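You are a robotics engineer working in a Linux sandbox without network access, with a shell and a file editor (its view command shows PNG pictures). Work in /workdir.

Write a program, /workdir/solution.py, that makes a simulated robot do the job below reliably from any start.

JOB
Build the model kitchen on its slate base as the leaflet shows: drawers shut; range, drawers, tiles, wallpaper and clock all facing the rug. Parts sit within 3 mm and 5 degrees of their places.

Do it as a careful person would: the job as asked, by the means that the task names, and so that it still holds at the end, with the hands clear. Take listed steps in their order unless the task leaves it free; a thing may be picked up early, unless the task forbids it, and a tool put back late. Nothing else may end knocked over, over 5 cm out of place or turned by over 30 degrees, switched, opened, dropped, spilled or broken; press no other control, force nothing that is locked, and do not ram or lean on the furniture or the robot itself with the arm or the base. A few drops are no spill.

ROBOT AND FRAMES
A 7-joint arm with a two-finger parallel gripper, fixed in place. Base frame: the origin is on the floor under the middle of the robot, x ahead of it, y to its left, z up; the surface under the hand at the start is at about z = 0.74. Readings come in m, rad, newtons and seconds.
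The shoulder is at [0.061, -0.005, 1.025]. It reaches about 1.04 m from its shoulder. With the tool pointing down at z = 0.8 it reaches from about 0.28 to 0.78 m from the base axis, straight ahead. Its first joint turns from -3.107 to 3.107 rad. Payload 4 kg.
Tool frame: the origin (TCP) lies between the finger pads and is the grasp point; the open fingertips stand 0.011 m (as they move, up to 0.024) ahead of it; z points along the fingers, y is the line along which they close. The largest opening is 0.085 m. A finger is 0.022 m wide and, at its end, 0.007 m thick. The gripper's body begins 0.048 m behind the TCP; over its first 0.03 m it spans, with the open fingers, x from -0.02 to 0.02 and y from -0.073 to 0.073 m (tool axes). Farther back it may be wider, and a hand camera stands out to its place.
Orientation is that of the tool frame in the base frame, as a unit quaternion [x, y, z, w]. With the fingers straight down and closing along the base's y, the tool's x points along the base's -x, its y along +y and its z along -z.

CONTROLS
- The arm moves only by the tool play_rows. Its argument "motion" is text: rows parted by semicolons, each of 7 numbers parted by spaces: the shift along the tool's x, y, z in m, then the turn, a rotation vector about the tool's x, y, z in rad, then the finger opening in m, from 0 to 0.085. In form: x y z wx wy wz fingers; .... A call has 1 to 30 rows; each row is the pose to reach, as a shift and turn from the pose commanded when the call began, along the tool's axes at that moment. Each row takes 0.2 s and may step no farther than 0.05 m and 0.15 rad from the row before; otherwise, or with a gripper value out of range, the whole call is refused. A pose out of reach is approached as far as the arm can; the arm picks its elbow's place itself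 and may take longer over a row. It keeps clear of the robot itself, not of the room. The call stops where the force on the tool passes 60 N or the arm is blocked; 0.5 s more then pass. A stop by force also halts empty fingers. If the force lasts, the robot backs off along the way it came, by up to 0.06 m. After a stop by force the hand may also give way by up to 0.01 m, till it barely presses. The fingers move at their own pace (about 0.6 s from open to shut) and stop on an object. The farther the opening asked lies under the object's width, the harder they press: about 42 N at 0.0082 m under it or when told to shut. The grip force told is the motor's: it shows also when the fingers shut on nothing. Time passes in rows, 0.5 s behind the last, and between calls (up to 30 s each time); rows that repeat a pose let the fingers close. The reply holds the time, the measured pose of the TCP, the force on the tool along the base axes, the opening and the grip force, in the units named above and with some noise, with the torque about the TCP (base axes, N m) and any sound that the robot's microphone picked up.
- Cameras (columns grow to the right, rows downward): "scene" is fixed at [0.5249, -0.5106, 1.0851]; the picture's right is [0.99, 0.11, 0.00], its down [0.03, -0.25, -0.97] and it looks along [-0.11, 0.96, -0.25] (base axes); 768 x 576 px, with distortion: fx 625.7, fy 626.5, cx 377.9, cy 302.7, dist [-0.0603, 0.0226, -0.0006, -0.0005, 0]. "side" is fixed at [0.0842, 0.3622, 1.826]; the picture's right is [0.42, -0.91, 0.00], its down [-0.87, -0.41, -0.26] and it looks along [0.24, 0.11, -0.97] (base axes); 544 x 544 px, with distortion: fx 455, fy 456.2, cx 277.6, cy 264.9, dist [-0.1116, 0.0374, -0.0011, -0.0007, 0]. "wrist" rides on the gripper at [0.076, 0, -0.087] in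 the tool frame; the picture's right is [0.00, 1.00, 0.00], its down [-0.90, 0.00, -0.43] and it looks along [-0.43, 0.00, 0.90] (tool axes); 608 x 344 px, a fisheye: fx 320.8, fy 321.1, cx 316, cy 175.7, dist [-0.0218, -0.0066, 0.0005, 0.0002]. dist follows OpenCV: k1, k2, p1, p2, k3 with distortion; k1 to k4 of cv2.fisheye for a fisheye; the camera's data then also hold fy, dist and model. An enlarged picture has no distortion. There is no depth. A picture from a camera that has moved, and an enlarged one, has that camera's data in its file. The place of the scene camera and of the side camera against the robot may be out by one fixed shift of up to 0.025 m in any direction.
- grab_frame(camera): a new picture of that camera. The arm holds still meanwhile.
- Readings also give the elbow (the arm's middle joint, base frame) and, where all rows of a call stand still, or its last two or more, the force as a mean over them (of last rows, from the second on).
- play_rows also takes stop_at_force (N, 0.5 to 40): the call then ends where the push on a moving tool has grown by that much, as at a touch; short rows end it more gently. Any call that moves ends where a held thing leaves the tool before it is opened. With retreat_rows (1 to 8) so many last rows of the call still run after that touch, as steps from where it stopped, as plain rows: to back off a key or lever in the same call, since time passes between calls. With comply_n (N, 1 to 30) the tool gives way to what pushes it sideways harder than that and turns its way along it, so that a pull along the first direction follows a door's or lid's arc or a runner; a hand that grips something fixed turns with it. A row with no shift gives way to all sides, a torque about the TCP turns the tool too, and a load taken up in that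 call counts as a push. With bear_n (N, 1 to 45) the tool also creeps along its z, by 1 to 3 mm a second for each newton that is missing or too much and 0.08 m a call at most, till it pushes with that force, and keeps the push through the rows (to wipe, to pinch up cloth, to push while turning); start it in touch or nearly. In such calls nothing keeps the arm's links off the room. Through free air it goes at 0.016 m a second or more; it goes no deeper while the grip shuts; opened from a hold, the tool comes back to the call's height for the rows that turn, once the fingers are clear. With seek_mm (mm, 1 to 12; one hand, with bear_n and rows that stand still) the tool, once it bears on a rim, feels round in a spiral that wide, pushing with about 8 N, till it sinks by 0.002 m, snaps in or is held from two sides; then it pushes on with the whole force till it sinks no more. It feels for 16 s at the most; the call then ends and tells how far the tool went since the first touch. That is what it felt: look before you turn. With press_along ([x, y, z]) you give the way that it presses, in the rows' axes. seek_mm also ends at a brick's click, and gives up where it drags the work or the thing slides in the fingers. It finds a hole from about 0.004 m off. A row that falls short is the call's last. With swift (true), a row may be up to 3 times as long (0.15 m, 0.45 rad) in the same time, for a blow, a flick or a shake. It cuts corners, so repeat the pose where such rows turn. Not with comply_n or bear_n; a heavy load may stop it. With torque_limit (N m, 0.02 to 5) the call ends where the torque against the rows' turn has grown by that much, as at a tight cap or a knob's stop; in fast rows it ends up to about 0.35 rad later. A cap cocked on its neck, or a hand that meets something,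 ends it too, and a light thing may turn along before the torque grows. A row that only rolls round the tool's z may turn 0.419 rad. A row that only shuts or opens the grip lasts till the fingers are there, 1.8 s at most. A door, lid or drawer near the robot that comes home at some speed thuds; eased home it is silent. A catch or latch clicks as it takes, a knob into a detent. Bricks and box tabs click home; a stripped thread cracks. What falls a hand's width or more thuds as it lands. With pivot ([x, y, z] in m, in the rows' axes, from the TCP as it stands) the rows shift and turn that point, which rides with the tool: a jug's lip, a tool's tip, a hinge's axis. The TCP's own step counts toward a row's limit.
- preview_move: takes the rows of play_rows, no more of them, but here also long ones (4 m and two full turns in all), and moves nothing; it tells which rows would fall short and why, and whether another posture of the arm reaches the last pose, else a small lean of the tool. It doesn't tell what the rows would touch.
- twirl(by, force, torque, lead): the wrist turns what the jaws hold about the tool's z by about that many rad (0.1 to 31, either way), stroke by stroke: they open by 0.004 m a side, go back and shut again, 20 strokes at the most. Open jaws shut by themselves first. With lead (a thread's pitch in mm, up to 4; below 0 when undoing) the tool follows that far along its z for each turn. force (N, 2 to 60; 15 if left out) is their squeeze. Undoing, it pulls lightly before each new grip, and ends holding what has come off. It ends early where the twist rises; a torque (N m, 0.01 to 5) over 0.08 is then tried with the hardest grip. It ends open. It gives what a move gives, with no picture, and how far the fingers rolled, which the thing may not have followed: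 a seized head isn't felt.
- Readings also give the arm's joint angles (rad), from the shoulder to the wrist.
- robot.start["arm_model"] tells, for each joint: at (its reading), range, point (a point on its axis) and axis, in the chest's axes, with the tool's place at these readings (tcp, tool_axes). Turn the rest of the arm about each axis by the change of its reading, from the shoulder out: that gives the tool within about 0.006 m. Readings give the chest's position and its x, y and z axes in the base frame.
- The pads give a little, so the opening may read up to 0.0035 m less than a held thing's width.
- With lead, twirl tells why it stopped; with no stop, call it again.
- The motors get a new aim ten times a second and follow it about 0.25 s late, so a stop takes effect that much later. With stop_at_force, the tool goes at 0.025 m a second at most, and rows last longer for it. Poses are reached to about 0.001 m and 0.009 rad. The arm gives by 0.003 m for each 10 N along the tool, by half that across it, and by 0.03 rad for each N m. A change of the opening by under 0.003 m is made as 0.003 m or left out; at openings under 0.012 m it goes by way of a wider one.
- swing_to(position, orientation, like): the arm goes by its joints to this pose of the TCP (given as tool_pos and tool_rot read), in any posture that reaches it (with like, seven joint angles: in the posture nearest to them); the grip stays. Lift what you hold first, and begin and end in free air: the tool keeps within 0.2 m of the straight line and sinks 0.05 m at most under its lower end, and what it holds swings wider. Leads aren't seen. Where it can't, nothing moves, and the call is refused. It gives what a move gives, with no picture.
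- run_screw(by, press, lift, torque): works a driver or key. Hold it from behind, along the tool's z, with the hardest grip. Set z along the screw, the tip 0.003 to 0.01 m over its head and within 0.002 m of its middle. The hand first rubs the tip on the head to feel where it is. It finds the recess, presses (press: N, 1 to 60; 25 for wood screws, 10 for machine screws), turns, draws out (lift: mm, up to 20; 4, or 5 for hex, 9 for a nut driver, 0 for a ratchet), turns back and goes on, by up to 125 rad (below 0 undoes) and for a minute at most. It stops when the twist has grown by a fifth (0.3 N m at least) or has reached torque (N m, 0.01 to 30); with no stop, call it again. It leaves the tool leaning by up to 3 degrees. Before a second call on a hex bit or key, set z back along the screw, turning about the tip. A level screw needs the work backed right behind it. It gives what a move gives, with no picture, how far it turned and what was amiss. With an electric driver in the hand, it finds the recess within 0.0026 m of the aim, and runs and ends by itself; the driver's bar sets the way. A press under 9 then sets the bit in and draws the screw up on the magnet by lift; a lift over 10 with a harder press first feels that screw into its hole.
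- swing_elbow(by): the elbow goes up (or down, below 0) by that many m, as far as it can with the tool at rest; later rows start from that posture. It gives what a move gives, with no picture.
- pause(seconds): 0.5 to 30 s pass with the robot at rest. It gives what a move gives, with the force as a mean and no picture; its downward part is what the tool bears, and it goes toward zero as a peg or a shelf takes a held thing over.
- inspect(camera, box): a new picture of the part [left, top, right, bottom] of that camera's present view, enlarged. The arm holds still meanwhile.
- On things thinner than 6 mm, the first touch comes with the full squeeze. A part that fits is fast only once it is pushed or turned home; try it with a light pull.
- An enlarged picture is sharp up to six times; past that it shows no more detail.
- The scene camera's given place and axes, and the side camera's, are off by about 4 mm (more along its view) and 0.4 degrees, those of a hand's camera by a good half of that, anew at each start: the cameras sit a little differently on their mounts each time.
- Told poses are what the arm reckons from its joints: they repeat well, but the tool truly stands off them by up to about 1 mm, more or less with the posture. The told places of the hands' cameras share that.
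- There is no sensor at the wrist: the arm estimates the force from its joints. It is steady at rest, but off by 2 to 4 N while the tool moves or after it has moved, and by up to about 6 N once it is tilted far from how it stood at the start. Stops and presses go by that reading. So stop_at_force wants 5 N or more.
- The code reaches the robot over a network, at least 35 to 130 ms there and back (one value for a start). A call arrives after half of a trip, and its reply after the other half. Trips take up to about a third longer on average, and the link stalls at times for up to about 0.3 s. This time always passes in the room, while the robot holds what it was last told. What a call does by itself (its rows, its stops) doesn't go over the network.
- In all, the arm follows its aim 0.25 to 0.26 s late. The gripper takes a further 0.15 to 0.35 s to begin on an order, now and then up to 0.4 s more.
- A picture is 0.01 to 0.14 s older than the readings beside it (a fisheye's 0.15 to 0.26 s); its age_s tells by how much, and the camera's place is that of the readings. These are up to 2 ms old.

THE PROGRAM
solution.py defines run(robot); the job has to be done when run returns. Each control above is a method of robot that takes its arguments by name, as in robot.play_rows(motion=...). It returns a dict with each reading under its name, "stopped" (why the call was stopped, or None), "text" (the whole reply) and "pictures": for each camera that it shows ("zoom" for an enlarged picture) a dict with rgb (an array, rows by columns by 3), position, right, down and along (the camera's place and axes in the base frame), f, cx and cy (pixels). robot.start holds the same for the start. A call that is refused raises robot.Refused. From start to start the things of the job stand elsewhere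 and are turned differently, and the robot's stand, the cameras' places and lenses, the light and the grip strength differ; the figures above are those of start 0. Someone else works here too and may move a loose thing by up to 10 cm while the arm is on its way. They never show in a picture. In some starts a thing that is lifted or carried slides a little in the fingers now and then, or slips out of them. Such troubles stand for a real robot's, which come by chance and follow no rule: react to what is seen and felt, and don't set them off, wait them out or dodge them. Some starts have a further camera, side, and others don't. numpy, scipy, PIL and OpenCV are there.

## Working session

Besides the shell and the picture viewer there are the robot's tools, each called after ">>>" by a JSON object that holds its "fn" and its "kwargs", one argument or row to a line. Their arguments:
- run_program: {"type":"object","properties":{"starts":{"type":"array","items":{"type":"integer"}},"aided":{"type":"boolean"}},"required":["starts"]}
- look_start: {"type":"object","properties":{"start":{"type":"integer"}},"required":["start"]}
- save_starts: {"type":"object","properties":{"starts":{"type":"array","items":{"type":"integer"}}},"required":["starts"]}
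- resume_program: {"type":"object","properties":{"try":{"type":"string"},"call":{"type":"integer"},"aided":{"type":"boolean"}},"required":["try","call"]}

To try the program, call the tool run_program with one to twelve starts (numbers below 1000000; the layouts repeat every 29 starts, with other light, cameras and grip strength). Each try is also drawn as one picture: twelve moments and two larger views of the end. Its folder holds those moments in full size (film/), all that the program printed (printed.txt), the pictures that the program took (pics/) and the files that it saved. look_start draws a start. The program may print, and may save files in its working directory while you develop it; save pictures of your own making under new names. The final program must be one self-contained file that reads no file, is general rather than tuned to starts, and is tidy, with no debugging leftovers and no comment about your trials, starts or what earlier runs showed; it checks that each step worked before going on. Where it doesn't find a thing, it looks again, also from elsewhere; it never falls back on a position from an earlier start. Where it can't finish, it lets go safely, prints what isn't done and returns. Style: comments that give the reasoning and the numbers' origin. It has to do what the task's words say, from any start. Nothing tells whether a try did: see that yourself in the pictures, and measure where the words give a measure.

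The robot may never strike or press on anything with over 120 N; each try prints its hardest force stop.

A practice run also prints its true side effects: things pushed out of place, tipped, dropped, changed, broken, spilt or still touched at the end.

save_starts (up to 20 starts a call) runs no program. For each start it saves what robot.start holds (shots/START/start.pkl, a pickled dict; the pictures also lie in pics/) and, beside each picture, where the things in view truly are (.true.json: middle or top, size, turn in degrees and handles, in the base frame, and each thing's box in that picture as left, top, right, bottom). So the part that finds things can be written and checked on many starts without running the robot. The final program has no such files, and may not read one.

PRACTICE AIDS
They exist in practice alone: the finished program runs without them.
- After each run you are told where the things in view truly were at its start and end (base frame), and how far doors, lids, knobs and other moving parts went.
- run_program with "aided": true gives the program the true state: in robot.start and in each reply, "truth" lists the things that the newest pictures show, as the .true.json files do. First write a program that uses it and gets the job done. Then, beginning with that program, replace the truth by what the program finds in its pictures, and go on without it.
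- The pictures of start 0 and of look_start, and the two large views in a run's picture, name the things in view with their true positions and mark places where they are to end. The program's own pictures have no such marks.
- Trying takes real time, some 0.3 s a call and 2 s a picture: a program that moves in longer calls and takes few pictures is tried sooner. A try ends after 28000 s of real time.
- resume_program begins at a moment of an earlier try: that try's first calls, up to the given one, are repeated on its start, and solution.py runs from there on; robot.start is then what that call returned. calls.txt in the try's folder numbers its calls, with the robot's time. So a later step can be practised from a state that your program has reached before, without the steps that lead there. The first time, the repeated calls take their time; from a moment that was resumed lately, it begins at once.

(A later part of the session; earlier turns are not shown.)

>>> {"fn": "run_program", "kwargs": {
  "starts": [107,121,162,124,131,127,163,129,145,67]
}}

```text
start 107: the program ran to its end; ended at 4066 s after 2549 calls; force stops 0; side effects: none; picture: runs/056_start107/film.png
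truly, at the start (base frame, m): model range middle [0.172, 0.525, 0.778], turned 3.0 degrees; model hotplate lid middle [0.075, 0.431, 0.746], turned 166.0 degrees; model hotplate lid middle [0.271, 0.784, 0.746], turned 36.0 degrees; model scone board middle [0.574, 0.216, 0.749], turned -140.0 degrees; model unit carcass middle [0.43, 0.692, 0.776], turned 155.0 degrees; model worktop middle [0.04, 0.575, 0.744], turned 2.0 degrees; model drawer middle [0.307, 0.203, 0.749], turned -173.0 degrees; model drawer middle [0.427, 0.166, 0.749], turned 65.0 degrees; model drawer middle [0.499, 0.262, 0.749], turned -20.0 degrees; model unit carcass middle [0.09, 0.669, 0.776], turned -108.0 degrees; model worktop middle [0.144, 0.367, 0.744], turned -48.0 degrees; model drawer middle [0.453, 0.045, 0.749], turned 152.0 degrees; model drawer middle [0.75, 0.23, 0.749], turned -132.0 degrees; model drawer middle [0.65, 0.225, 0.749], turned 142.0 degrees; model tile panel middle [0.25, 0.611, 0.81], turned -45.0 degrees; model wallpaper wall middle [0.282, 0.642, 0.843], turned -45.0 degrees
truly, at the end (base frame, m): model range middle [0.335, 0.377, 0.8], turned -45.0 degrees; model hotplate lid middle [0.339, 0.372, 0.84], turned 165.0 degrees; model hotplate lid middle [0.367, 0.346, 0.84], turned -158.0 degrees; model scone board middle [0.306, 0.408, 0.843], turned -53.0 degrees; model unit carcass middle [0.268, 0.447, 0.798], turned -45.0 degrees; model worktop middle [0.266, 0.446, 0.835], turned -45.0 degrees; model drawer middle [0.403, 0.307, 0.799], turned -45.0 degrees; model drawer middle [0.266, 0.444, 0.799], turned -45.0 degrees; model drawer middle [0.265, 0.445, 0.78], turned -45.0 degrees; model unit carcass middle [0.405, 0.31, 0.798], turned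 -45.0 degrees; model worktop middle [0.404, 0.309, 0.835], turned -45.0 degrees; model drawer middle [0.266, 0.444, 0.819], turned -45.0 degrees; model drawer middle [0.402, 0.308, 0.819], turned -45.0 degrees; model drawer middle [0.402, 0.307, 0.78], turned -45.0 degrees; model tile panel middle [0.357, 0.398, 0.81], turned -45.0 degrees; model wallpaper wall middle [0.371, 0.413, 0.843], turned -45.0 degrees
Setback: the carcass has been moved.
Built in: carcass (1 of 20).
Built in: carcass (2 of 20).
Built in: drawer (3 of 20).
Built in: drawer (4 of 20).
Built in: drawer (5 of 20).
Built in: drawer (6 of 20).
Built in: drawer (7 of 20).
Built in: drawer (8 of 20).
Built in: worktop (9 of 20).
Built in: worktop (10 of 20).
Built in: range (11 of 20).
Built in: scone board (12 of 20).
Built in: hotplate lid (13 of 20).
Built in: hotplate lid (14 of 20).
Built in: tile panel (15 of 20).
Built in: mantel (16 of 20).
Built in: plant (17 of 20).
Built in: vase (18 of 20).
Setback: the clock is nowhere to be seen.
Setback: the clock has been moved.
Built in: clock (19 of 20).
Built in: wallpaper wall (20 of 20).

start 121: the program ran to its end; ended at 2824 s after 1843 calls; force stops 0; side effects: none; picture: runs/056_start121/film.png
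truly, at the start (base frame, m): model range middle [0.433, 0.762, 0.778], turned -32.0 degrees; model hotplate lid middle [0.075, 0.517, 0.746], turned 118.0 degrees; model hotplate lid middle [0.173, 0.36, 0.746], turned 86.0 degrees; model scone board middle [0.63, 0.273, 0.749], turned -39.0 degrees; model unit carcass middle [0.283, 0.289, 0.776], turned -71.0 degrees; model worktop middle [0.098, 0.6, 0.744], turned -163.0 degrees; model drawer middle [0.557, 0.235, 0.749], turned -174.0 degrees; model drawer middle [0.657, 0.191, 0.749], turned 146.0 degrees; model drawer middle [0.357, 0.211, 0.749], turned 43.0 degrees; model unit carcass middle [0.192, 0.455, 0.776], turned -171.0 degrees; model worktop middle [0.247, 0.568, 0.744], turned 106.0 degrees; model drawer middle [0.476, 0.132, 0.749], turned -27.0 degrees; model drawer middle [0.642, 0.088, 0.749], turned -126.0 degrees; model drawer middle [0.717, 0.143, 0.749], turned -47.0 degrees; model tile panel middle [0.329, 0.622, 0.81], turned -47.0 degrees; model wallpaper wall middle [0.362, 0.653, 0.843], turned -47.0 degrees
truly, at the end (base frame, m): model range middle [0.406, 0.377, 0.8], turned -45.0 degrees; model hotplate lid middle [0.41, 0.372, 0.84], turned 119.0 degrees; model hotplate lid middle [0.437, 0.346, 0.84], turned -19.0 degrees; model scone board middle [0.376, 0.407, 0.843], turned 52.0 degrees; model unit carcass middle [0.339, 0.447, 0.798], turned -44.0 degrees; model worktop middle [0.337, 0.446, 0.835], turned 135.0 degrees; model drawer middle [0.474, 0.307, 0.78], turned -45.0 degrees; model drawer middle [0.473, 0.307, 0.799], turned -45.0 degrees; model drawer middle [0.336, 0.444, 0.819], turned -44.0 degrees; model unit carcass middle [0.476, 0.31, 0.798], turned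 -45.0 degrees; model worktop middle [0.474, 0.309, 0.835], turned -45.0 degrees; model drawer middle [0.335, 0.445, 0.799], turned -44.0 degrees; model drawer middle [0.336, 0.445, 0.78], turned -44.0 degrees; model drawer middle [0.474, 0.307, 0.819], turned -45.0 degrees; model tile panel middle [0.427, 0.399, 0.81], turned -45.0 degrees; model wallpaper wall middle [0.441, 0.413, 0.843], turned -45.0 degrees
Built in: carcass (1 of 20).
Built in: carcass (2 of 20).
Built in: drawer (3 of 20).
Built in: drawer (4 of 20).
Built in: drawer (5 of 20).
Built in: drawer (6 of 20).
Built in: drawer (7 of 20).
Built in: drawer (8 of 20).
Built in: worktop (9 of 20).
Built in: worktop (10 of 20).
Built in: range (11 of 20).
Built in: scone board (12 of 20).
Built in: hotplate lid (13 of 20).
Built in: hotplate lid (14 of 20).
Built in: tile panel (15 of 20).
Built in: mantel (16 of 20).
Built in: plant (17 of 20).
Built in: vase (18 of 20).
Built in: clock (19 of 20).
Built in: wallpaper wall (20 of 20).

start 162: the program ran to its end; ended at 2587 s after 1836 calls; force stops 0; side effects: none; picture: runs/056_start162/film.png
truly, at the start (base frame, m): model range middle [0.141, 0.641, 0.778], turned -56.0 degrees; model hotplate lid middle [-0.039, 0.716, 0.746], turned -61.0 degrees; model hotplate lid middle [0.049, 0.738, 0.746], turned -105.0 degrees; model scone board middle [0.537, 0.317, 0.749], turned 46.0 degrees; model unit carcass middle [0.065, 0.576, 0.776], turned -18.0 degrees; model worktop middle [-0.03, 0.542, 0.744], turned -29.0 degrees; model drawer middle [0.196, 0.319, 0.749], turned -51.0 degrees; model drawer middle [0.333, 0.249, 0.749], turned -33.0 degrees; model drawer middle [0.45, 0.223, 0.749], turned -63.0 degrees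; model unit carcass middle [0.12, 0.383, 0.776], turned -42.0 degrees; model worktop middle [0.064, 0.456, 0.744], turned -37.0 degrees; model drawer middle [0.393, 0.115, 0.749], turned -67.0 degrees; model drawer middle [0.529, 0.163, 0.749], turned -111.0 degrees; model drawer middle [0.428, 0.323, 0.749], turned 68.0 degrees; model tile panel middle [0.162, 0.752, 0.81], turned -56.0 degrees; model wallpaper wall middle [0.199, 0.777, 0.843], turned -56.0 degrees
truly, at the end (base frame, m): model range middle [0.264, 0.448, 0.8], turned -45.0 degrees; model hotplate lid middle [0.297, 0.416, 0.84], turned -61.0 degrees; model hotplate lid middle [0.269, 0.444, 0.84], turned -105.0 degrees; model scone board middle [0.235, 0.478, 0.843], turned -179.0 degrees; model unit carcass middle [0.197, 0.518, 0.798], turned -45.0 degrees; model worktop middle [0.333, 0.379, 0.835], turned -45.0 degrees; model drawer middle [0.332, 0.378, 0.819], turned -45.0 degrees; model drawer middle [0.195, 0.515, 0.819], turned -45.0 degrees; model drawer middle [0.194, 0.516, 0.78], turned -45.0 degrees; model unit carcass middle [0.334, 0.381, 0.798], turned -45.0 degrees; model worktop middle [0.196, 0.516, 0.835], turned -45.0 degrees; model drawer middle [0.332, 0.378, 0.799], turned -45.0 degrees; model drawer middle [0.194, 0.516, 0.799], turned -45.0 degrees; model drawer middle [0.331, 0.378, 0.78], turned -45.0 degrees; model tile panel middle [0.286, 0.469, 0.81], turned -45.0 degrees; model wallpaper wall middle [0.3, 0.484, 0.843], turned -45.0 degrees
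Built in: carcass (1 of 20).
Built in: carcass (2 of 20).
Built in: drawer (3 of 20).
Built in: drawer (4 of 20).
Built in: drawer (5 of 20).
Built in: drawer (6 of 20).
Built in: drawer (7 of 20).
Setback: the drawer has been moved.
Built in: drawer (8 of 20).
Built in: worktop (9 of 20).
Built in: worktop (10 of 20).
Built in: range (11 of 20).
Built in: scone board (12 of 20).
Built in: hotplate lid (13 of 20).
Built in: hotplate lid (14 of 20).
Built in: tile panel (15 of 20).
Built in: mantel (16 of 20).
Built in: plant (17 of 20).
Built in: vase (18 of 20).
Built in: clock (19 of 20).
Built in: wallpaper wall (20 of 20).

start 124: the program ran to its end; ended at 3091 s after 2061 calls; force stops 0; side effects: none; picture: runs/056_start124/film.png
truly, at the start (base frame, m): model range middle [0.232, 0.656, 0.778], turned -39.0 degrees; model hotplate lid middle [0.062, 0.662, 0.746], turned -33.0 degrees; model hotplate lid middle [-0.015, 0.7, 0.746], turned -89.0 degrees; model scone board middle [0.272, 0.305, 0.749], turned -126.0 degrees; model unit carcass middle [0.101, 0.718, 0.776], turned 34.0 degrees; model worktop middle [0.0, 0.569, 0.744], turned 87.0 degrees; model drawer middle [0.427, 0.131, 0.749], turned 144.0 degrees; model drawer middle [0.463, 0.277, 0.749], turned -42.0 degrees; model drawer middle [0.53, 0.424, 0.749], turned 90.0 degrees; model unit carcass middle [0.117, 0.602, 0.776], turned -21.0 degrees; model worktop middle [0.092, 0.519, 0.744], turned 136.0 degrees; model drawer middle [0.21, 0.358, 0.749], turned 12.0 degrees; model drawer middle [0.365, 0.207, 0.749], turned 4.0 degrees; model drawer middle [0.574, 0.266, 0.749], turned 110.0 degrees; model tile panel middle [0.283, 0.739, 0.81], turned -33.0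 degrees; model wallpaper wall middle [0.307, 0.776, 0.843], turned -33.0 degrees
truly, at the end (base frame, m): model range middle [0.334, 0.448, 0.8], turned -45.0 degrees; model hotplate lid middle [0.339, 0.444, 0.84], turned -33.0 degrees; model hotplate lid middle [0.366, 0.417, 0.84], turned -106.0 degrees; model scone board middle [0.305, 0.478, 0.843], turned -81.0 degrees; model unit carcass middle [0.405, 0.381, 0.798], turned -45.0 degrees; model worktop middle [0.403, 0.379, 0.835], turned -45.0 degrees; model drawer middle [0.402, 0.378, 0.819], turned -45.0 degrees; model drawer middle [0.265, 0.516, 0.799], turned -45.0 degrees; model drawer middle [0.403, 0.378, 0.78], turned -45.0 degrees; model unit carcass middle [0.268, 0.518, 0.798], turned -45.0 degrees; model worktop middle [0.266, 0.517, 0.835], turned 135.0 degrees; model drawer middle [0.266, 0.515, 0.819], turned -45.0 degrees; model drawer middle [0.402, 0.378, 0.799], turned -45.0 degrees; model drawer middle [0.266, 0.515, 0.78], turned -45.0 degrees; model tile panel middle [0.357, 0.469, 0.81], turned -45.0 degrees; model wallpaper wall middle [0.37, 0.484, 0.843], turned -45.0 degrees
Built in: carcass (1 of 20).
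Built in: carcass (2 of 20).
Built in: drawer (3 of 20).
Built in: drawer (4 of 20).
Built in: drawer (5 of 20).
Built in: drawer (6 of 20).
Built in: drawer (7 of 20).
Built in: drawer (8 of 20).
Built in: worktop (9 of 20).
Built in: worktop (10 of 20).
Built in: range (11 of 20).
Built in: scone board (12 of 20).
Built in: hotplate lid (13 of 20).
Built in: hotplate lid (14 of 20).
Built in: tile panel (15 of 20).
Built in: mantel (16 of 20).
Built in: plant (17 of 20).
Built in: vase (18 of 20).
Setback: the arm stopped (stopped in row 5: the held thing left the tool; the commanded pose is now the measured one).
Built in: clock (19 of 20).
Built in: wallpaper wall (20 of 20).

start 131: the program ran to its end; ended at 1273 s after 634 calls; force stops 0; side effects: none; picture: runs/056_start131/film.png
truly, at the start (base frame, m): model range middle [0.501, 0.61, 0.778], turned 164.0 degrees; model hotplate lid middle [0.257, 0.331, 0.746], turned -137.0 degrees; model hotplate lid middle [0.197, 0.348, 0.746], turned -22.0 degrees; model scone board middle [0.679, 0.202, 0.749], turned 141.0 degrees; model unit carcass middle [0.23, 0.569, 0.776], turned -24.0 degrees; model worktop middle [0.16, 0.425, 0.744], turned 68.0 degrees; model drawer middle [0.539, 0.041, 0.749], turned 26.0 degrees; model drawer middle [0.651, -0.11, 0.749], turned -101.0 degrees; model drawer middle [0.721, 0.092, 0.749], turned 51.0 degrees; model unit carcass middle [0.319, 0.357, 0.776], turned -37.0 degrees; model worktop middle [0.276, 0.441, 0.744], turned -99.0 degrees; model drawer middle [0.388, 0.123, 0.749], turned -99.0 degrees; model drawer middle [0.652, 0.13, 0.749], turned 64.0 degrees; model drawer middle [0.703, -0.011, 0.749], turned 29.0 degrees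; model tile panel middle [0.368, 0.488, 0.81], turned -54.0 degrees; model wallpaper wall middle [0.404, 0.515, 0.843], turned -54.0 degrees
truly, at the end (base frame, m): model range middle [0.501, 0.61, 0.778], turned 164.0 degrees; model hotplate lid middle [0.257, 0.331, 0.746], turned -137.0 degrees; model hotplate lid middle [0.197, 0.348, 0.746], turned -22.0 degrees; model scone board middle [0.679, 0.202, 0.749], turned 141.0 degrees; model unit carcass middle [0.23, 0.569, 0.776], turned -24.0 degrees; model worktop middle [0.16, 0.425, 0.744], turned 68.0 degrees; model drawer middle [0.539, 0.041, 0.749], turned 26.0 degrees; model drawer middle [0.651, -0.11, 0.749], turned -101.0 degrees; model drawer middle [0.721, 0.092, 0.749], turned 51.0 degrees; model unit carcass middle [0.319, 0.357, 0.776], turned -37.0 degrees; model worktop middle [0.276, 0.441, 0.744], turned -99.0 degrees; model drawer middle [0.388, 0.123, 0.749], turned -99.0 degrees; model drawer middle [0.652, 0.13, 0.749], turned 64.0 degrees; model drawer middle [0.703, -0.011, 0.749], turned 29.0 degrees; model tile panel middle [0.368, 0.488, 0.81], turned -54.0 degrees; model wallpaper wall middle [0.404, 0.515, 0.843], turned -54.0 degrees
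Setback: no way to take the carcass.
Setback: no way to take the carcass.
Setback: no way to take the carcass.
Setback: no way to take the carcass.
Setback: no way to take the carcass.
Setback: no way to take the carcass.
Setback: no way to take the carcass.
Setback: no view of the carcass.
Setback: no way to take the carcass.
Setback: no way to take the carcass.
Setback: no way to take the carcass.

start 127: the program ran to its end; ended at 2184 s after 1539 calls; force stops 0; side effects: none; picture: runs/056_start127/film.png
truly, at the start (base frame, m): model range middle [0.029, 0.604, 0.778], turned -31.0 degrees; model hotplate lid middle [0.35, 0.575, 0.746], turned 143.0 degrees; model hotplate lid middle [0.167, 0.672, 0.746], turned 16.0 degrees; model scone board middle [0.691, 0.321, 0.749], turned -15.0 degrees; model unit carcass middle [0.203, 0.595, 0.776], turned -61.0 degrees; model worktop middle [0.145, 0.5, 0.744], turned -45.0 degrees; model drawer middle [0.474, 0.193, 0.749], turned -134.0 degrees; model drawer middle [0.572, 0.138, 0.749], turned -169.0 degrees; model drawer middle [0.636, 0.269, 0.749], turned -34.0 degrees; model unit carcass middle [0.271, 0.506, 0.776], turned -54.0 degrees; model worktop middle [0.316, 0.329, 0.744], turned -148.0 degrees; model drawer middle [0.39, 0.233, 0.749], turned 59.0 degrees; model drawer middle [0.608, 0.027, 0.749], turned 45.0 degrees; model drawer middle [0.551, 0.248, 0.749], turned -143.0 degrees; model tile panel middle [0.343, 0.726, 0.81], turned -55.0 degrees; model wallpaper wall middle [0.379, 0.751, 0.843], turned -55.0 degrees
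truly, at the end (base frame, m): model range middle [0.441, 0.413, 0.8], turned -45.0 degrees; model hotplate lid middle [0.35, 0.575, 0.746], turned 143.0 degrees; model hotplate lid middle [0.167, 0.672, 0.746], turned 16.0 degrees; model scone board middle [0.691, 0.321, 0.749], turned -15.0 degrees; model unit carcass middle [0.511, 0.346, 0.798], turned -45.0 degrees; model worktop middle [0.373, 0.481, 0.835], turned -45.0 degrees; model drawer middle [0.508, 0.343, 0.799], turned -45.0 degrees; model drawer middle [0.509, 0.343, 0.819], turned -45.0 degrees; model drawer middle [0.371, 0.48, 0.78], turned -45.0 degrees; model unit carcass middle [0.374, 0.483, 0.798], turned -45.0 degrees; model worktop middle [0.51, 0.344, 0.835], turned 135.0 degrees; model drawer middle [0.509, 0.343, 0.78], turned -45.0 degrees; model drawer middle [0.371, 0.48, 0.799], turned -45.0 degrees; model drawer middle [0.371, 0.48, 0.819], turned -45.0 degrees; model tile panel middle [0.343, 0.726, 0.81], turned -55.0 degrees; model wallpaper wall middle [0.379, 0.751, 0.843], turned -55.0 degrees
Built in: carcass (1 of 20).
Built in: carcass (2 of 20).
Built in: drawer (3 of 20).
Built in: drawer (4 of 20).
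Built in: drawer (5 of 20).
Built in: drawer (6 of 20).
Built in: drawer (7 of 20).
Built in: drawer (8 of 20).
Built in: worktop (9 of 20).
Built in: worktop (10 of 20).
Setback: the arm stopped (stopped in row 9: the held thing left the tool; the commanded pose is now the measured one).
Setback: the range does not show in the fingers.
Setback: the range has been let down as it hung.
Built in: range (11 of 20).
Setback: the scone board is nowhere to be seen.
Setback: the scone board is nowhere to be seen.

start 163: the program ran to its end; ended at 2700 s after 1828 calls; force stops 0; side effects: none; picture: runs/056_start163/film.png
truly, at the start (base frame, m): model range middle [0.201, 0.646, 0.778], turned -69.0 degrees; model hotplate lid middle [0.127, 0.727, 0.746], turned -146.0 degrees; model hotplate lid middle [0.037, 0.493, 0.746], turned 121.0 degrees; model scone board middle [0.6, 0.328, 0.749], turned -129.0 degrees; model unit carcass middle [0.109, 0.591, 0.776], turned -148.0 degrees; model worktop middle [0.013, 0.646, 0.744], turned -12.0 degrees; model drawer middle [0.289, 0.271, 0.749], turned -57.0 degrees; model drawer middle [0.497, 0.209, 0.749], turned -74.0 degrees; model drawer middle [0.53, 0.105, 0.749], turned -76.0 degrees; model unit carcass middle [0.115, 0.469, 0.776], turned -74.0 degrees; model worktop middle [0.201, 0.376, 0.744], turned -176.0 degrees; model drawer middle [0.403, 0.242, 0.749], turned 142.0 degrees; model drawer middle [0.518, 0.35, 0.749], turned 72.0 degrees; model drawer middle [0.586, 0.4, 0.749], turned -143.0 degrees; model tile panel middle [0.265, 0.747, 0.81], turned -52.0 degrees; model wallpaper wall middle [0.3, 0.775, 0.843], turned -52.0 degrees
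truly, at the end (base frame, m): model range middle [0.335, 0.448, 0.8], turned -45.0 degrees; model hotplate lid middle [0.367, 0.416, 0.84], turned -131.0 degrees; model hotplate lid middle [0.339, 0.444, 0.84], turned 122.0 degrees; model scone board middle [0.305, 0.478, 0.843], turned -39.0 degrees; model unit carcass middle [0.405, 0.381, 0.798], turned -45.0 degrees; model worktop middle [0.267, 0.516, 0.835], turned -45.0 degrees; model drawer middle [0.265, 0.516, 0.819], turned -45.0 degrees; model drawer middle [0.266, 0.515, 0.799], turned -45.0 degrees; model drawer middle [0.265, 0.516, 0.78], turned -45.0 degrees; model unit carcass middle [0.268, 0.518, 0.798], turned -45.0 degrees; model worktop middle [0.404, 0.38, 0.835], turned 135.0 degrees; model drawer middle [0.403, 0.378, 0.78], turned -45.0 degrees; model drawer middle [0.402, 0.378, 0.799], turned -45.0 degrees; model drawer middle [0.402, 0.378, 0.819], turned -45.0 degrees; model tile panel middle [0.357, 0.469, 0.81], turned -45.0 degrees; model wallpaper wall middle [0.371, 0.484, 0.843], turned -45.0 degrees
Built in: carcass (1 of 20).
Built in: carcass (2 of 20).
Built in: drawer (3 of 20).
Built in: drawer (4 of 20).
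Built in: drawer (5 of 20).
Built in: drawer (6 of 20).
Built in: drawer (7 of 20).
Built in: drawer (8 of 20).
Built in: worktop (9 of 20).
Built in: worktop (10 of 20).
Setback: the range has been moved.
Built in: range (11 of 20).
Built in: scone board (12 of 20).
Built in: hotplate lid (13 of 20).
Built in: hotplate lid (14 of 20).
Built in: tile panel (15 of 20).
Built in: mantel (16 of 20).
Built in: plant (17 of 20).
Built in: vase (18 of 20).
Built in: clock (19 of 20).
Built in: wallpaper wall (20 of 20).

start 129: the program ran to its end; ended at 2813 s after 1847 calls; force stops 0; side effects: none; picture: runs/056_start129/film.png
truly, at the start (base frame, m): model range middle [0.173, 0.613, 0.778], turned -41.0 degrees; model hotplate lid middle [0.129, 0.744, 0.746], turned -80.0 degrees; model hotplate lid middle [0.155, 0.506, 0.746], turned -175.0 degrees; model scone board middle [0.52, 0.305, 0.749], turned 140.0 degrees; model unit carcass middle [0.039, 0.658, 0.776], turned -35.0 degrees; model worktop middle [0.065, 0.519, 0.744], turned -137.0 degrees; model drawer middle [0.399, 0.186, 0.749], turned 64.0 degrees; model drawer middle [0.321, 0.248, 0.749], turned 46.0 degrees; model drawer middle [0.512, 0.206, 0.749], turned -39.0 degrees; model unit carcass middle [0.387, 0.776, 0.776], turned -44.0 degrees; model worktop middle [0.218, 0.356, 0.744], turned 147.0 degrees; model drawer middle [0.529, 0.085, 0.749], turned 36.0 degrees; model drawer middle [0.645, 0.162, 0.749], turned 50.0 degrees; model drawer middle [0.602, 0.277, 0.749], turned 50.0 degrees; model tile panel middle [0.261, 0.683, 0.81], turned -42.0 degrees; model wallpaper wall middle [0.291, 0.716, 0.843], turned -42.0 degrees
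truly, at the end (base frame, m): model range middle [0.37, 0.412, 0.8], turned -45.0 degrees; model hotplate lid middle [0.403, 0.38, 0.84], turned -21.0 degrees; model hotplate lid middle [0.374, 0.408, 0.84], turned -160.0 degrees; model scone board middle [0.34, 0.442, 0.843], turned -101.0 degrees; model unit carcass middle [0.304, 0.483, 0.798], turned -45.0 degrees; model worktop middle [0.302, 0.481, 0.835], turned 135.0 degrees; model drawer middle [0.438, 0.343, 0.799], turned -45.0 degrees; model drawer middle [0.438, 0.342, 0.819], turned -45.0 degrees; model drawer middle [0.301, 0.48, 0.78], turned -45.0 degrees; model unit carcass middle [0.441, 0.346, 0.798], turned -45.0 degrees; model worktop middle [0.439, 0.344, 0.835], turned 135.0 degrees; model drawer middle [0.437, 0.343, 0.78], turned -45.0 degrees; model drawer middle [0.3, 0.48, 0.819], turned -45.0 degrees; model drawer middle [0.301, 0.479, 0.799], turned -45.0 degrees; model tile panel middle [0.392, 0.434, 0.81], turned -45.0 degrees; model wallpaper wall middle [0.406, 0.448, 0.843], turned -45.0 degrees
Built in: carcass (1 of 20).
Setback: the carcass does not show in the fingers.
Setback: the carcass has been let down as it hung.
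Built in: carcass (2 of 20).
Built in: drawer (3 of 20).
Built in: drawer (4 of 20).
Built in: drawer (5 of 20).
Built in: drawer (6 of 20).
Built in: drawer (7 of 20).
Built in: drawer (8 of 20).
Built in: worktop (9 of 20).
Built in: worktop (10 of 20).
Built in: range (11 of 20).
Built in: scone board (12 of 20).
Built in: hotplate lid (13 of 20).
Built in: hotplate lid (14 of 20).
Built in: tile panel (15 of 20).
Built in: mantel (16 of 20).
Built in: plant (17 of 20).
Built in: vase (18 of 20).
Built in: clock (19 of 20).
Built in: wallpaper wall (20 of 20).

start 145: the program ran to its end; ended at 2805 s after 1862 calls; force stops 0; side effects: none; picture: runs/056_start145/film.png
truly, at the start (base frame, m): model range middle [0.253, 0.615, 0.778], turned -35.0 degrees; model hotplate lid middle [0.015, 0.649, 0.746], turned 38.0 degrees; model hotplate lid middle [0.074, 0.616, 0.746], turned 36.0 degrees; model scone board middle [0.518, 0.253, 0.749], turned -68.0 degrees; model unit carcass middle [0.241, 0.397, 0.776], turned -46.0 degrees; model worktop middle [0.138, 0.57, 0.744], turned -47.0 degrees; model drawer middle [0.59, 0.284, 0.749], turned 74.0 degrees; model drawer middle [0.618, 0.111, 0.749], turned 102.0 degrees; model drawer middle [0.42, 0.243, 0.749], turned 126.0 degrees; model unit carcass middle [0.111, 0.703, 0.776], turned -15.0 degrees; model worktop middle [0.187, 0.502, 0.744], turned -49.0 degrees; model drawer middle [0.349, 0.29, 0.749], turned 132.0 degrees; model drawer middle [0.674, 0.328, 0.749], turned 104.0 degrees; model drawer middle [0.602, 0.428, 0.749], turned 71.0 degrees; model tile panel middle [0.332, 0.76, 0.81], turned -26.0 degrees; model wallpaper wall middle [0.351, 0.8, 0.843], turned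 -26.0 degrees
truly, at the end (base frame, m): model range middle [0.406, 0.448, 0.8], turned -45.0 degrees; model hotplate lid middle [0.438, 0.416, 0.84], turned 63.0 degrees; model hotplate lid middle [0.41, 0.444, 0.84], turned 36.0 degrees; model scone board middle [0.376, 0.478, 0.843], turned 21.0 degrees; model unit carcass middle [0.339, 0.518, 0.798], turned -45.0 degrees; model worktop middle [0.474, 0.379, 0.835], turned -45.0 degrees; model drawer middle [0.336, 0.516, 0.78], turned -45.0 degrees; model drawer middle [0.474, 0.378, 0.819], turned -45.0 degrees; model drawer middle [0.473, 0.378, 0.799], turned -45.0 degrees; model unit carcass middle [0.476, 0.381, 0.798], turned -45.0 degrees; model worktop middle [0.337, 0.517, 0.835], turned -45.0 degrees; model drawer middle [0.473, 0.379, 0.78], turned -45.0 degrees; model drawer middle [0.336, 0.516, 0.819], turned -45.0 degrees; model drawer middle [0.336, 0.516, 0.799], turned -45.0 degrees; model tile panel middle [0.427, 0.469, 0.81], turned -45.0 degrees; model wallpaper wall middle [0.349, 0.797, 0.843], turned -26.0 degrees
Built in: carcass (1 of 20).
Built in: carcass (2 of 20).
Built in: drawer (3 of 20).
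Setback: the drawer caught on the carcass.
Built in: drawer (4 of 20).
Built in: drawer (5 of 20).
Built in: drawer (6 of 20).
Built in: drawer (7 of 20).
Built in: drawer (8 of 20).
Built in: worktop (9 of 20).
Setback: the arm stopped (stopped in row 1: the held thing left the tool; the commanded pose is now the measured one).
Setback: the arm stopped (stopped in row 1: the held thing left the tool; the commanded pose is now the measured one).
Built in: worktop (10 of 20).
Built in: range (11 of 20).
Built in: scone board (12 of 20).
Built in: hotplate lid (13 of 20).
Built in: hotplate lid (14 of 20).
Built in: tile panel (15 of 20).
Built in: mantel (16 of 20).
Built in: plant (17 of 20).
Setback: the vase has been moved.
Setback: no way to take the vase.
Setback: no way to take the vase.
Setback: no way to take the vase.
Setback: no way to take the vase.
Setback: no way to take the vase.
Setback: no way to take the vase.
Setback: no way to take the vase.
Setback: no way to take the vase.
Setback: no way to take the vase.
Setback: no way to take the vase.

start 67: the program ran to its end; ended at 2920 s after 1923 calls; force stops 0; side effects: none; picture: runs/056_start67/film.png
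truly, at the start (base frame, m): model range middle [0.362, 0.8, 0.778], turned 171.0 degrees; model hotplate lid middle [0.229, 0.595, 0.746], turned -142.0 degrees; model hotplate lid middle [-0.086, 0.627, 0.746], turned 175.0 degrees; model scone board middle [0.524, 0.291, 0.749], turned 138.0 degrees; model unit carcass middle [0.126, 0.635, 0.776], turned -42.0 degrees; model worktop middle [0.068, 0.728, 0.744], turned -41.0 degrees; model drawer middle [0.505, 0.211, 0.749], turned 142.0 degrees; model drawer middle [0.404, 0.215, 0.749], turned 34.0 degrees; model drawer middle [0.559, 0.406, 0.749], turned 86.0 degrees; model unit carcass middle [0.164, 0.428, 0.776], turned -32.0 degrees; model worktop middle [0.099, 0.502, 0.744], turned -5.0 degrees; model drawer middle [0.222, 0.345, 0.749], turned -119.0 degrees; model drawer middle [0.559, 0.128, 0.749], turned 34.0 degrees; model drawer middle [0.743, 0.328, 0.749], turned 62.0 degrees; model tile panel middle [0.241, 0.717, 0.81], turned -43.0 degrees; model wallpaper wall middle [0.272, 0.749, 0.843], turned -43.0 degrees
truly, at the end (base frame, m): model range middle [0.335, 0.448, 0.8], turned -45.0 degrees; model hotplate lid middle [0.34, 0.444, 0.84], turned 158.0 degrees; model hotplate lid middle [0.367, 0.416, 0.84], turned -170.0 degrees; model scone board middle [0.306, 0.479, 0.843], turned -132.0 degrees; model unit carcass middle [0.405, 0.381, 0.798], turned -45.0 degrees; model worktop middle [0.404, 0.379, 0.835], turned -45.0 degrees; model drawer middle [0.402, 0.378, 0.799], turned -45.0 degrees; model drawer middle [0.265, 0.515, 0.78], turned -45.0 degrees; model drawer middle [0.402, 0.378, 0.78], turned -45.0 degrees; model unit carcass middle [0.268, 0.518, 0.798], turned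 -45.0 degrees; model worktop middle [0.267, 0.517, 0.835], turned -45.0 degrees; model drawer middle [0.265, 0.516, 0.819], turned -45.0 degrees; model drawer middle [0.265, 0.515, 0.799], turned -45.0 degrees; model drawer middle [0.403, 0.378, 0.819], turned -45.0 degrees; model tile panel middle [0.357, 0.469, 0.81], turned -45.0 degrees; model wallpaper wall middle [0.37, 0.484, 0.843], turned -45.0 degrees
Built in: carcass (1 of 20).
Built in: carcass (2 of 20).
Built in: drawer (3 of 20).
Built in: drawer (4 of 20).
Built in: drawer (5 of 20).
Built in: drawer (6 of 20).
Built in: drawer (7 of 20).
Built in: drawer (8 of 20).
Built in: worktop (9 of 20).
Built in: worktop (10 of 20).
Setback: the arm stopped (short of its aim).
Setback: the range has been let down as it hung.
Setback: the arm stopped (stopped in row 7: the held thing left the tool; the commanded pose is now the measured one).
Built in: range (11 of 20).
Built in: scone board (12 of 20).
Built in: hotplate lid (13 of 20).
Built in: hotplate lid (14 of 20).
Built in: tile panel (15 of 20).
Built in: mantel (16 of 20).
Built in: plant (17 of 20).
Built in: vase (18 of 20).
Built in: clock (19 of 20).
Built in: wallpaper wall (20 of 20).
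```

```bash
cd /workdir; for s in 131 127 145 107; do echo "=== $s"; grep -E "COMPARE| -> |rack|leaflet" runs/056_start$s/log.txt | sed 's/np.float64//g; s/array//g; s/  */ /g' | grep -v "fit#\|hunt" | cut -c1-230 | head -48; done
```

```text
=== 131
[137] full rack [((0.58), ([-255.29, 115.53])), ((0.26), ([-552.12, 108.63])), ((0.23), ([-17.54, 148.11])), ((0.23), ([-21.81, 150.85])), ((0.21), ([-161.58, -174.31])), ((0.18), ([-557.22, 110.53]))]
[137] leaflet [((0.34), ([-345.81, -187.57])), ((0.34), ([-379.67, -187.45])), ((0.29), ([ 82.88, 110.79])), ((0.25), ([ 25.94, 151.68])), ((0.25), ([ 33.12, 149.59])), ((0.24), ([ 33.3 , 149.75]))]
[165] range 0.77 -> range 0.77 [-247.98 295.21]
[165] carcass 0.75 -> carcass 0.75 [-409.82 74.36]
[165] mantel 0.71 -> mantel 0.71 [ 18.12 134.76]
[165] drawer 0.79 -> drawer 0.79 [ 17.54 -129.33]
[165] drawer 0.77 -> drawer 0.77 [182.08 -79.81]
[165] drawer 0.76 -> drawer 0.76 [274.72 84.26]
[165] drawer 0.74 -> drawer 0.74 [198.71 62.81]
[165] drawer 0.74 -> drawer 0.74 [334.95 -1.28]
[165] drawer 0.73 -> drawer 0.73 [ 368.01 -107.4 ]
[208] worktop 0.43 -> worktop 0.60 [ 408.89 -162.31]
[208] worktop 0.36 -> worktop 0.00 [-555.42 64.89]
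[208] hinge 0.50 -> hinge 0.50 [-540.17 97.32]
[208] hinge 0.50 -> hinge 0.50 [-476.4 96.85]
[232] scone board 0.64 -> scone board 0.82 [166.95 131.98]
[242] vase 0.62 -> vase 0.73 [341.68 83.21]
[249] plant 0.57 -> plant 0.46 [375.21 258.74]
[258] clock 0.52 -> clock 0.46 [386.49 90.79]
[266] clock 0.36 -> nut 0.47 [273.9 228.91]
[275] hotplate lid 0.35 -> clock 0.48 [387.32 90.56]
[452] worktop 0.33 -> clock 0.43 [-106.94 -204.49]
[470] plant 0.48 -> plant 0.75 [379.74 243.1 ]
[482] clock 0.42 -> clock 0.49 [387.51 90.52]
[493] clock 0.33 -> clock 0.37 [ -86.57 -148.18]
[509] hotplate lid 0.44 -> clock 0.53 [386.8 90.83]
[700] worktop 0.34 -> worktop 0.00 [ 361.35 -219.09]
[700] COMPARE ['hotp MISSING', 'hotp MISSING', 'work 770.9mm 67deg', 'carc 230.0mm 13deg', 'work 718.0mm 54deg']
=== 127
[118] full rack [((0.61), ([-290.73, 164.77])), ((0.3), ([-455.52, 95.41])), ((0.3), ([-554.56, 52.41])), ((0.29), ([ 8.59, 168.43])), ((0.28), ([-554.65, 50.97])), ((0.25), ([-314.24, 206.69]))]
[118] leaflet [((0.36), ([102.78, 78.52])), ((0.34), ([ 340.6 , -188.66])), ((0.33), ([-368.65, -188.45])), ((0.33), ([-340.17, -188.31])), ((0.32), ([137.28, 81.75])), ((0.31), ([103.72, 101.62]))]
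[230] range 0.75 -> range 0.75 [-426.65 -142.7 ]
[230] carcass 0.76 -> carcass 0.76 [-185.96 -41.05]
[230] carcass 0.72 -> carcass 0.72 [-297.4 -26.02]
[230] drawer 0.82 -> drawer 0.82 [286.95 -88.32]
[230] drawer 0.79 -> drawer 0.79 [ 178.4 -119.31]
[230] drawer 0.78 -> drawer 0.78 [ 390.49 -141.24]
[230] drawer 0.76 -> drawer 0.76 [239.11 49.03]
[230] drawer 0.76 -> drawer 0.76 [194.41 -24.97]
[230] drawer 0.75 -> drawer 0.75 [ 90.92 -149.94]
[230] worktop 0.86 -> worktop 0.86 [ -29.66 -134.58]
[230] worktop 0.72 -> worktop 0.72 [-271.69 -134.64]
[230] hinge 0.49 -> hinge 0.49 [-540.62 93.89]
[260] scone board 0.51 -> hotplate lid 0.82 [-179.14 64.34]
[269] scone board 0.44 -> hotplate lid 0.78 [-377.16 3.7 ]
[276] scone board 0.39 -> nut 0.65 [-478.3 -70.09]
[284] scone board 0.38 -> nut 0.65 [-477.94 -9.81]
[292] scone board 0.37 -> nut 0.71 [-539.75 -9.98]
[292] vase 0.69 -> vase 0.69 [326.58 105.88]
[309] plant 0.64 -> plant 0.71 [277.9 -25.13]
[479] mantel 0.39 -> hinge 0.32 [371.34 153.93]
[487] mantel 0.37 -> mantel 0.31 [434.24 221.96]
[495] mantel 0.36 -> hinge 0.31 [368.8 155.33]
[495] hinge 0.60 -> hinge 0.60 [-475.57 94.82]
[520] scone board 0.43 -> nut 0.69 [-540.05 -69.86]
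[542] clock 0.45 -> clock 0.47 [339. 197.61]
[550] clock 0.40 -> clock 0.37 [455.66 251.38]
[561] clock 0.39 -> clock 0.49 [ 178.91 -179.2 ]
[569] clock 0.39 -> clock 0.51 [ 154.88 -179.8 ]
[698] COMPARE ['scon MISSING']
[1920] scone board 0.37 -> scone board 0.30 [-493.18 -247.47]
=== 145
[122] full rack [((0.6), ([-273.2 , 180.92])), ((0.3), ([ -7.77, 143.02])), ((0.28), ([-589.45, -145.74])), ((0.28), ([-15.12, 99.97])), ((0.28), ([-264.13, 156.93])), ((0.24), ([-289.96, 213.48]))]
[122] leaflet [((0.6), ([117.48, 203.47])), ((0.58), ([117.48, 203.47])), ((0.43), ([-337.62, -188.37])), ((0.42), ([-337.64, -188.36])), ((0.27), ([104.14, 83.63])), ((0.26), ([85.17, 84.45]))]
[226] range 0.69 -> range 0.69 [-225.83 23.29]
[226] carcass 0.69 -> carcass 0.69 [ -80.79 -139.18]
[247] carcass 0.62 -> carcass 0.87 [-388.59 -14.86]
[247] mantel 0.85 -> mantel 0.85 [-22.06 119.87]
[247] drawer 0.81 -> drawer 0.81 [ 71.77 -138.11]
[247] drawer 0.79 -> drawer 0.79 [274.34 118.09]
[247] drawer 0.78 -> drawer 0.78 [152.88 137.94]
[247] drawer 0.77 -> drawer 0.77 [ 154.97 -121.68]
[247] drawer 0.77 -> drawer 0.77 [246.33 27.77]
[247] drawer 0.76 -> drawer 0.76 [388.17 -74.57]
[247] worktop 0.67 -> worktop 0.67 [-192.95 -103.27]
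[263] worktop 0.64 -> worktop 0.76 [-275.32 -89.68]
[263] scone board 0.86 -> scone board 0.86 [216.41 -44.99]
[284] vase 0.65 -> vase 0.74 [382.31 240.83]
[293] plant 0.48 -> plant 0.64 [325.48 47.61]
[305] clock 0.49 -> clock 0.65 [264. -96.34]
[318] hotplate lid 0.66 -> hotplate lid 0.78 [-354.01 -102.45]
[325] hotplate lid 0.59 -> hotplate lid 0.78 [-419.03 -120.81]
[325] nut 0.46 -> nut 0.46 [-478.68 -10.22]
[325] COMPARE []
[2157] vase 0.63 -> vase 0.74 [359.79 326.47]
=== 107
[122] full rack [((0.62), ([-225.15, 117.89])), ((0.34), ([29.92, 97.72])), ((0.32), ([-228.38, 160.34])), ((0.29), ([133.29, 164.36])), ((0.29), ([ 35.49, 164.95])), ((0.22), ([-559.89, 37.02]))]
[122] leaflet [((0.49), ([147.15, 178.05])), ((0.48), ([147.66, 178.09])), ((0.35), ([-477.57, -188.98])), ((0.35), ([-396.27, -188.92])), ((0.29), ([136.56, 99.13])), ((0.25), ([-489.96, -198.95]))]
[327] range 0.65 -> range 0.84 [-219.95 2.09]
[327] carcass 0.68 -> carcass 0.68 [-155.65 302.99]
[349] carcass 0.66 -> carcass 0.85 [-380.18 46.39]
[349] mantel 0.80 -> mantel 0.80 [ 46.45 112.43]
[349] drawer 0.73 -> drawer 0.73 [197.14 47.13]
[349] drawer 0.71 -> drawer 0.71 [330.63 128.76]
[349] drawer 0.70 -> drawer 0.70 [397.69 203.59]
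[349] drawer 0.67 -> drawer 0.67 [214.77 -71.21]
[372] drawer 0.63 -> drawer 0.82 [ 318.33 -137.71]
[381] drawer 0.60 -> drawer 0.73 [ 103.4 -129.7]
[381] worktop 0.72 -> worktop 0.72 [-128.4 -129.77]
[381] worktop 0.67 -> worktop 0.67 [-349.25 -55.38]
[381] hinge 0.45 -> hinge 0.45 [-477.58 94.27]
[381] scone board 0.78 -> scone board 0.78 [282.84 68.26]
[397] vase 0.53 -> vase 0.77 [388.51 -51.61]
[404] plant 0.56 -> plant 0.66 [283.8 -43.91]
[422] clock 0.49 -> clock 0.38 [-616.21 208.99]
[441] clock 0.44 -> clock 0.47 [-135.57 -90.45]
[454] hotplate lid 0.73 -> hotplate lid 0.82 [-332.77 255.9 ]
[465] hotplate lid 0.51 -> nut 0.74 [-540.4 -70.05]
[471] hotplate lid 0.50 -> nut 0.73 [-478.85 -10.15]
[478] hotplate lid 0.49 -> nut 0.76 [-540.52 -10.21]
[486] hotplate lid 0.47 -> hotplate lid 0.65 [-221.61 -132.81]
[645] clock 0.39 -> clock 0.48 [-135.66 -90.48]
[655] clock 0.37 -> nut 0.35 [-296.33 -133.06]
[666] clock 0.35 -> clock 0.39 [-25.43 -91.43]
[666] nut 0.55 -> nut 0.55 [-478.71 -70.13]
[847] clock 0.41 -> clock 0.50 [-125.37 -90.57]
[861] clock 0.40 -> clock 0.41 [ 174.37 -156.61]
[874] clock 0.35 -> clock 0.26 [451.45 225.85]
[880] clock 0.34 -> clock 0.24 [470.31 296.01]
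[880] COMPARE []
[962] carcass 0.67 -> carcass 0.67 [-395.35 141.63]
[2724] clock 0.46 -> clock 0.38 [ 174.27 -156.68]
[2734] clock 0.41 -> clock 0.12 [ -27.9 -225.38]
[2744] clock 0.35 -> clock 0.42 [-275.68 -172.39]
[2923] clock 0.41 -> clock 0.61 [ 173.68 -156.86]
[3014] clock 0.39 -> clock 0.20 [ -25.3 -230.32]
[3048] clock 0.36 -> clock 0.36 [ 294.77 -164.35]
```

```bash
cd /workdir && sed -n 1,24p dev/head.py | cut -c1-260; ls runs/056_start131 runs/056_start131/pics | head -30; sed -n 1,84p src/d_parts.py | grep -n -i "leaflet" ; sed -n 113,164p src/d_parts.py
```

```text
exec(open('/workdir/dev/lib.py').read())
START=int(os.getcwd().split('start')[-1]); LOG=open('log.txt','w'); ROBOT=[]
def log(*a):
    print(f"[{ROBOT[0].arm.reply['time_s']:.0f}]" if ROBOT else '',*a,file=LOG,flush=True)
def dump(b):
    pickle.dump(dict(pics=SAVED,M=b.arm.mount,B=b.base and b.base.T,things=[(t.kind.name,t.T,t.place) for t in b.world.things],fences=b.world.fences,tones=b.table_tones),open('log.pkl','wb'))
NAME={'model unit carcass':CARCASS,'model drawer':DRAWER,'model worktop':WORKTOP,'model range':RANGE,'model scone board':SCONES,'model hotplate lid':LID,'model tile panel':TILES,'model wallpaper wall':WALL}
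def compare(b):
    out=[]
    for t in truth(START):
        k=NAME[t['name']]; c=np.array(t['centre'][:2]); m=min(b.world.all(k),key=lambda x:np.linalg.norm(x.centre[:2]-c),default=None)
        if m is None: out.append(k.name[:4]+' MISSING'); continue
        d=np.linalg.norm(m.centre[:2]-c)/MM; a=wrap((yaw_of(m.T)-t['yaw']*DEG)*k.turns)/max(k.turns,1)/DEG
        if d>2.5 or abs(a)>2: out.append(f"{k.name[:4]} {d:.1f}mm {a:.0f}deg")
    log('COMPARE',out)
class Counted:
    """counts calls so that checkpoints can be resumed"""
    def __init__(s,r,n=0): s.r=r; s.n=n; s.start=r.start; s.Refused=r.Refused
    def __getattr__(s,k):
        f=getattr(s.r,k)
        def g(**kw):
            s.n+=1; return f(**kw)
        return g
KINDS={k.name:k for k in list(globals().values()) if isinstance(k,Kind)}
runs/056_start131:
calls.txt
cp_stock.pkl
film
film.png
log.pkl
log.txt
pics
printed.txt
solution.py

runs/056_start131/pics:
000_scene.json
000_scene.png
000_side.json
000_side.png
000_wrist.json
000_wrist.png
007_zoom.json
007_zoom.png
012_zoom.json
012_zoom.png
017_zoom.json
017_zoom.png
022_zoom.json
022_zoom.png
027_zoom.json
027_zoom.png
035_zoom.json
035_zoom.png
79:def leaflet_shape():
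            poses.append(pose(-(R @ middle) * [1, 1, 0] - EZ * offset, R))
        return poses


ROUND = 0
BASE = Kind("base", base_shape(), (-0.3, 0, -0.05))
CARCASS = Kind("carcass", carcass_shape(), (-0.14, 0.28, 0.31))
DRAWER = Kind("drawer", drawer_shape(), (-0.22, 0.15, 0.11))
WORKTOP = Kind("worktop", Shape([box(-28.9, 28.9, -25.4, 25.4, 0, 7.6)], hole(-16, 3.5) + hole(16, 3.5)), (-0.67, -0.03, -0.09), 2)
RANGE = Kind("range", range_shape(), [(-0.66, -0.08, -0.1), (-0.9, -0.6, -0.15)])
SCONES = Kind("scone board", Shape([lathe([(17, 0), (17, 9.5)])], hole(0, 3.7), vague=[lathe([(13.5, 9.5), (12.5, 18)], sides=12)]), (-0.3, 0.29, 0.26), ROUND)
LID = Kind("hotplate lid", Shape([lathe([(15, 0), (15, 4)]), lathe([(15.5, 4), (15.5, 9.1), (12, 10), (7, 10.7), (1, 11)])], hole(0, 3.7)),
           (0, 0.02, 0.04), ROUND)
TILES = Kind("tile panel", Shape([box(-95, 95, -3, 3, 0, 130)], step=4))
MANTEL = Kind("mantel", mantel_shape(), (-0.12, 0.22, 0.3))
POT, LEAVES, BRASS, DIAL = (-0.4, 0.65, 0.13), (-0.8, -0.45, 0.16), (-0.14, 0.23, 0.38), (-0.95, -0.08, -0.13)
PLANT = Kind("plant", Shape([lathe([(7.9, 0), (9.5, 15.8)])], hole(0, 3.3), vague=[lathe([(5, 15.8), (9, 26), (4, 35)], sides=12)]),
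             [(-0.7, -0.1, 0.06), POT, LEAVES], ROUND, [POT, LEAVES])
VASE = Kind("vase", Shape([lathe([(6.9, 0), (9.4, 5), (9.1, 12.3), (3.55, 18.3)]), lathe([(3.55, 18.3), (3.55, 21)])], hole(0, 3.3)),
            (-0.35, -0.6, -0.23), ROUND)
CLOCK = Kind("clock", clock_shape(), BRASS, lying=[BRASS, DIAL])
WALL = Kind("wallpaper wall", Shape([box(-124.5, 124.5, -3.5, 3.5, 0, 196)], step=4))
RACK = Kind("rack", Shape([box(-90, 90, *y, 0, 23.5) for y in ((-19, -4), (4, 38), (46, 61))], step=4))
# The two panels stand in the rack's slots, whose floors are 5 mm up; the wall leans back a little.
IN_RACK = {TILES: flat(0, 0, 5 * MM), WALL: pose((0, 42 * MM, 5 * MM), turn(EX * -1.5 * DEG))}
FULL_RACK = Kind("full rack", Shape([solid / MM for solid in RACK.shape.solids]
                                    + [apply(T, kind.shape.corners) / MM for kind, T in IN_RACK.items()], step=6), (-0.2, 0, 0))
LEAFLET = Kind("leaflet", leaflet_shape(), (0.1, -0.02, -0.05))
STAND = Kind("scene camera", Shape([box(-80, 80, -80, 80, -350, 80)], step=20))  # with room to spare
# The spares of another job lie beside the kit; the nuts look much like the lids.
NUT = Kind("nut", Shape([lathe([(12.4, 0), (12.4, 8), (10.7, 14), (6.2, 18.5), (1, 20)])]), (0.05, 0.02, 0.03), ROUND)
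HINGE = Kind("hinge", Shape([box(-12, 12, -62, 62, 0, 10), box(-17, 17, 56, 80, 0, 30)], step=4), (-0.65, -0.29, -0.08))

# Large things first: what is found is ruled out as a place for the smaller ones.
STOCK = {RANGE: 1, CARCASS: 2, MANTEL: 1, DRAWER: 6, WORKTOP: 2, HINGE: 2, SCONES: 1, VASE: 1, PLANT: 1, CLOCK: 1, LID: 2, NUT: 4}

# Where the pads may pinch: the closing axis and the block between them (mm). The first is the best;
# the last ones are for parts that are hard to reach or have fallen over.
PINCHES = {
    CARCASS: [(EX, box(-29, 29, -8, 8, 46, 66)), (EY, box(-8, 8, -23.5, 23.5, 45, 68)), (EX, box(-29, 29, -8, 8, 60, 68)),
              (EY, box(-8, 8, -23.5, 23.5, 61, 68)), (EX, box(-29, 29, -8, 8, 8, 28)), (EY, box(-8, 8, -23.5, 23.5, 2, 28))],
    DRAWER: [(EX, box(-27.3, 27.3, -23.5, -19.5, 2, 16)), (EY, box(-8, 8, -23.5, 23.5, 2, 15)), (EX, box(-24.6, 24.6, -4, 12, 2, 15))],
    WORKTOP: [(EX, box(-28.9, 28.9, -8, 8, 2, 7.6)), (EY, box(-8, 8, -25.4, 25.4, 2, 7.6))],
    RANGE: [(EY, box(x - 8, x + 8, -25.4, 25.4, *z)) for z in ((48, 70), (62, 70), (8, 30)) for x in (0, -35, 35)]
           + [(EZ, box(x - 8, x + 8, -15, 15, 0, 71.3)) for x in (-18, 26)],
    SCONES: [(EX, box(-17, 17, -3, 3, 2, 9.5))],
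    LID: [(EX, box(-15.5, 15.5, -3, 3, 3, 9))],
    MANTEL: [(EY, box(x - 8, x + 8, -9.9, 9.9, 5, 17.3)) for x in (0, -40, 40, -80, 80)] + [(EZ, box(2, 18, -7, 7, 0, 17.3))],
    PLANT: [(EX, box(-9.5, 9.5, -3, 3, 10, 15.8))],  # a cone creeps up the pads, so it starts near their tips
    VASE: [(EX, box(-9.4, 9.4, -3, 3, 4, 12))],
    CLOCK: [(EY, box(-8, 8, -6.85, 6.85, 2, 8.2)), (EX, box(-14.1, 14.1, -5, 5, 17, 25))],
}
```

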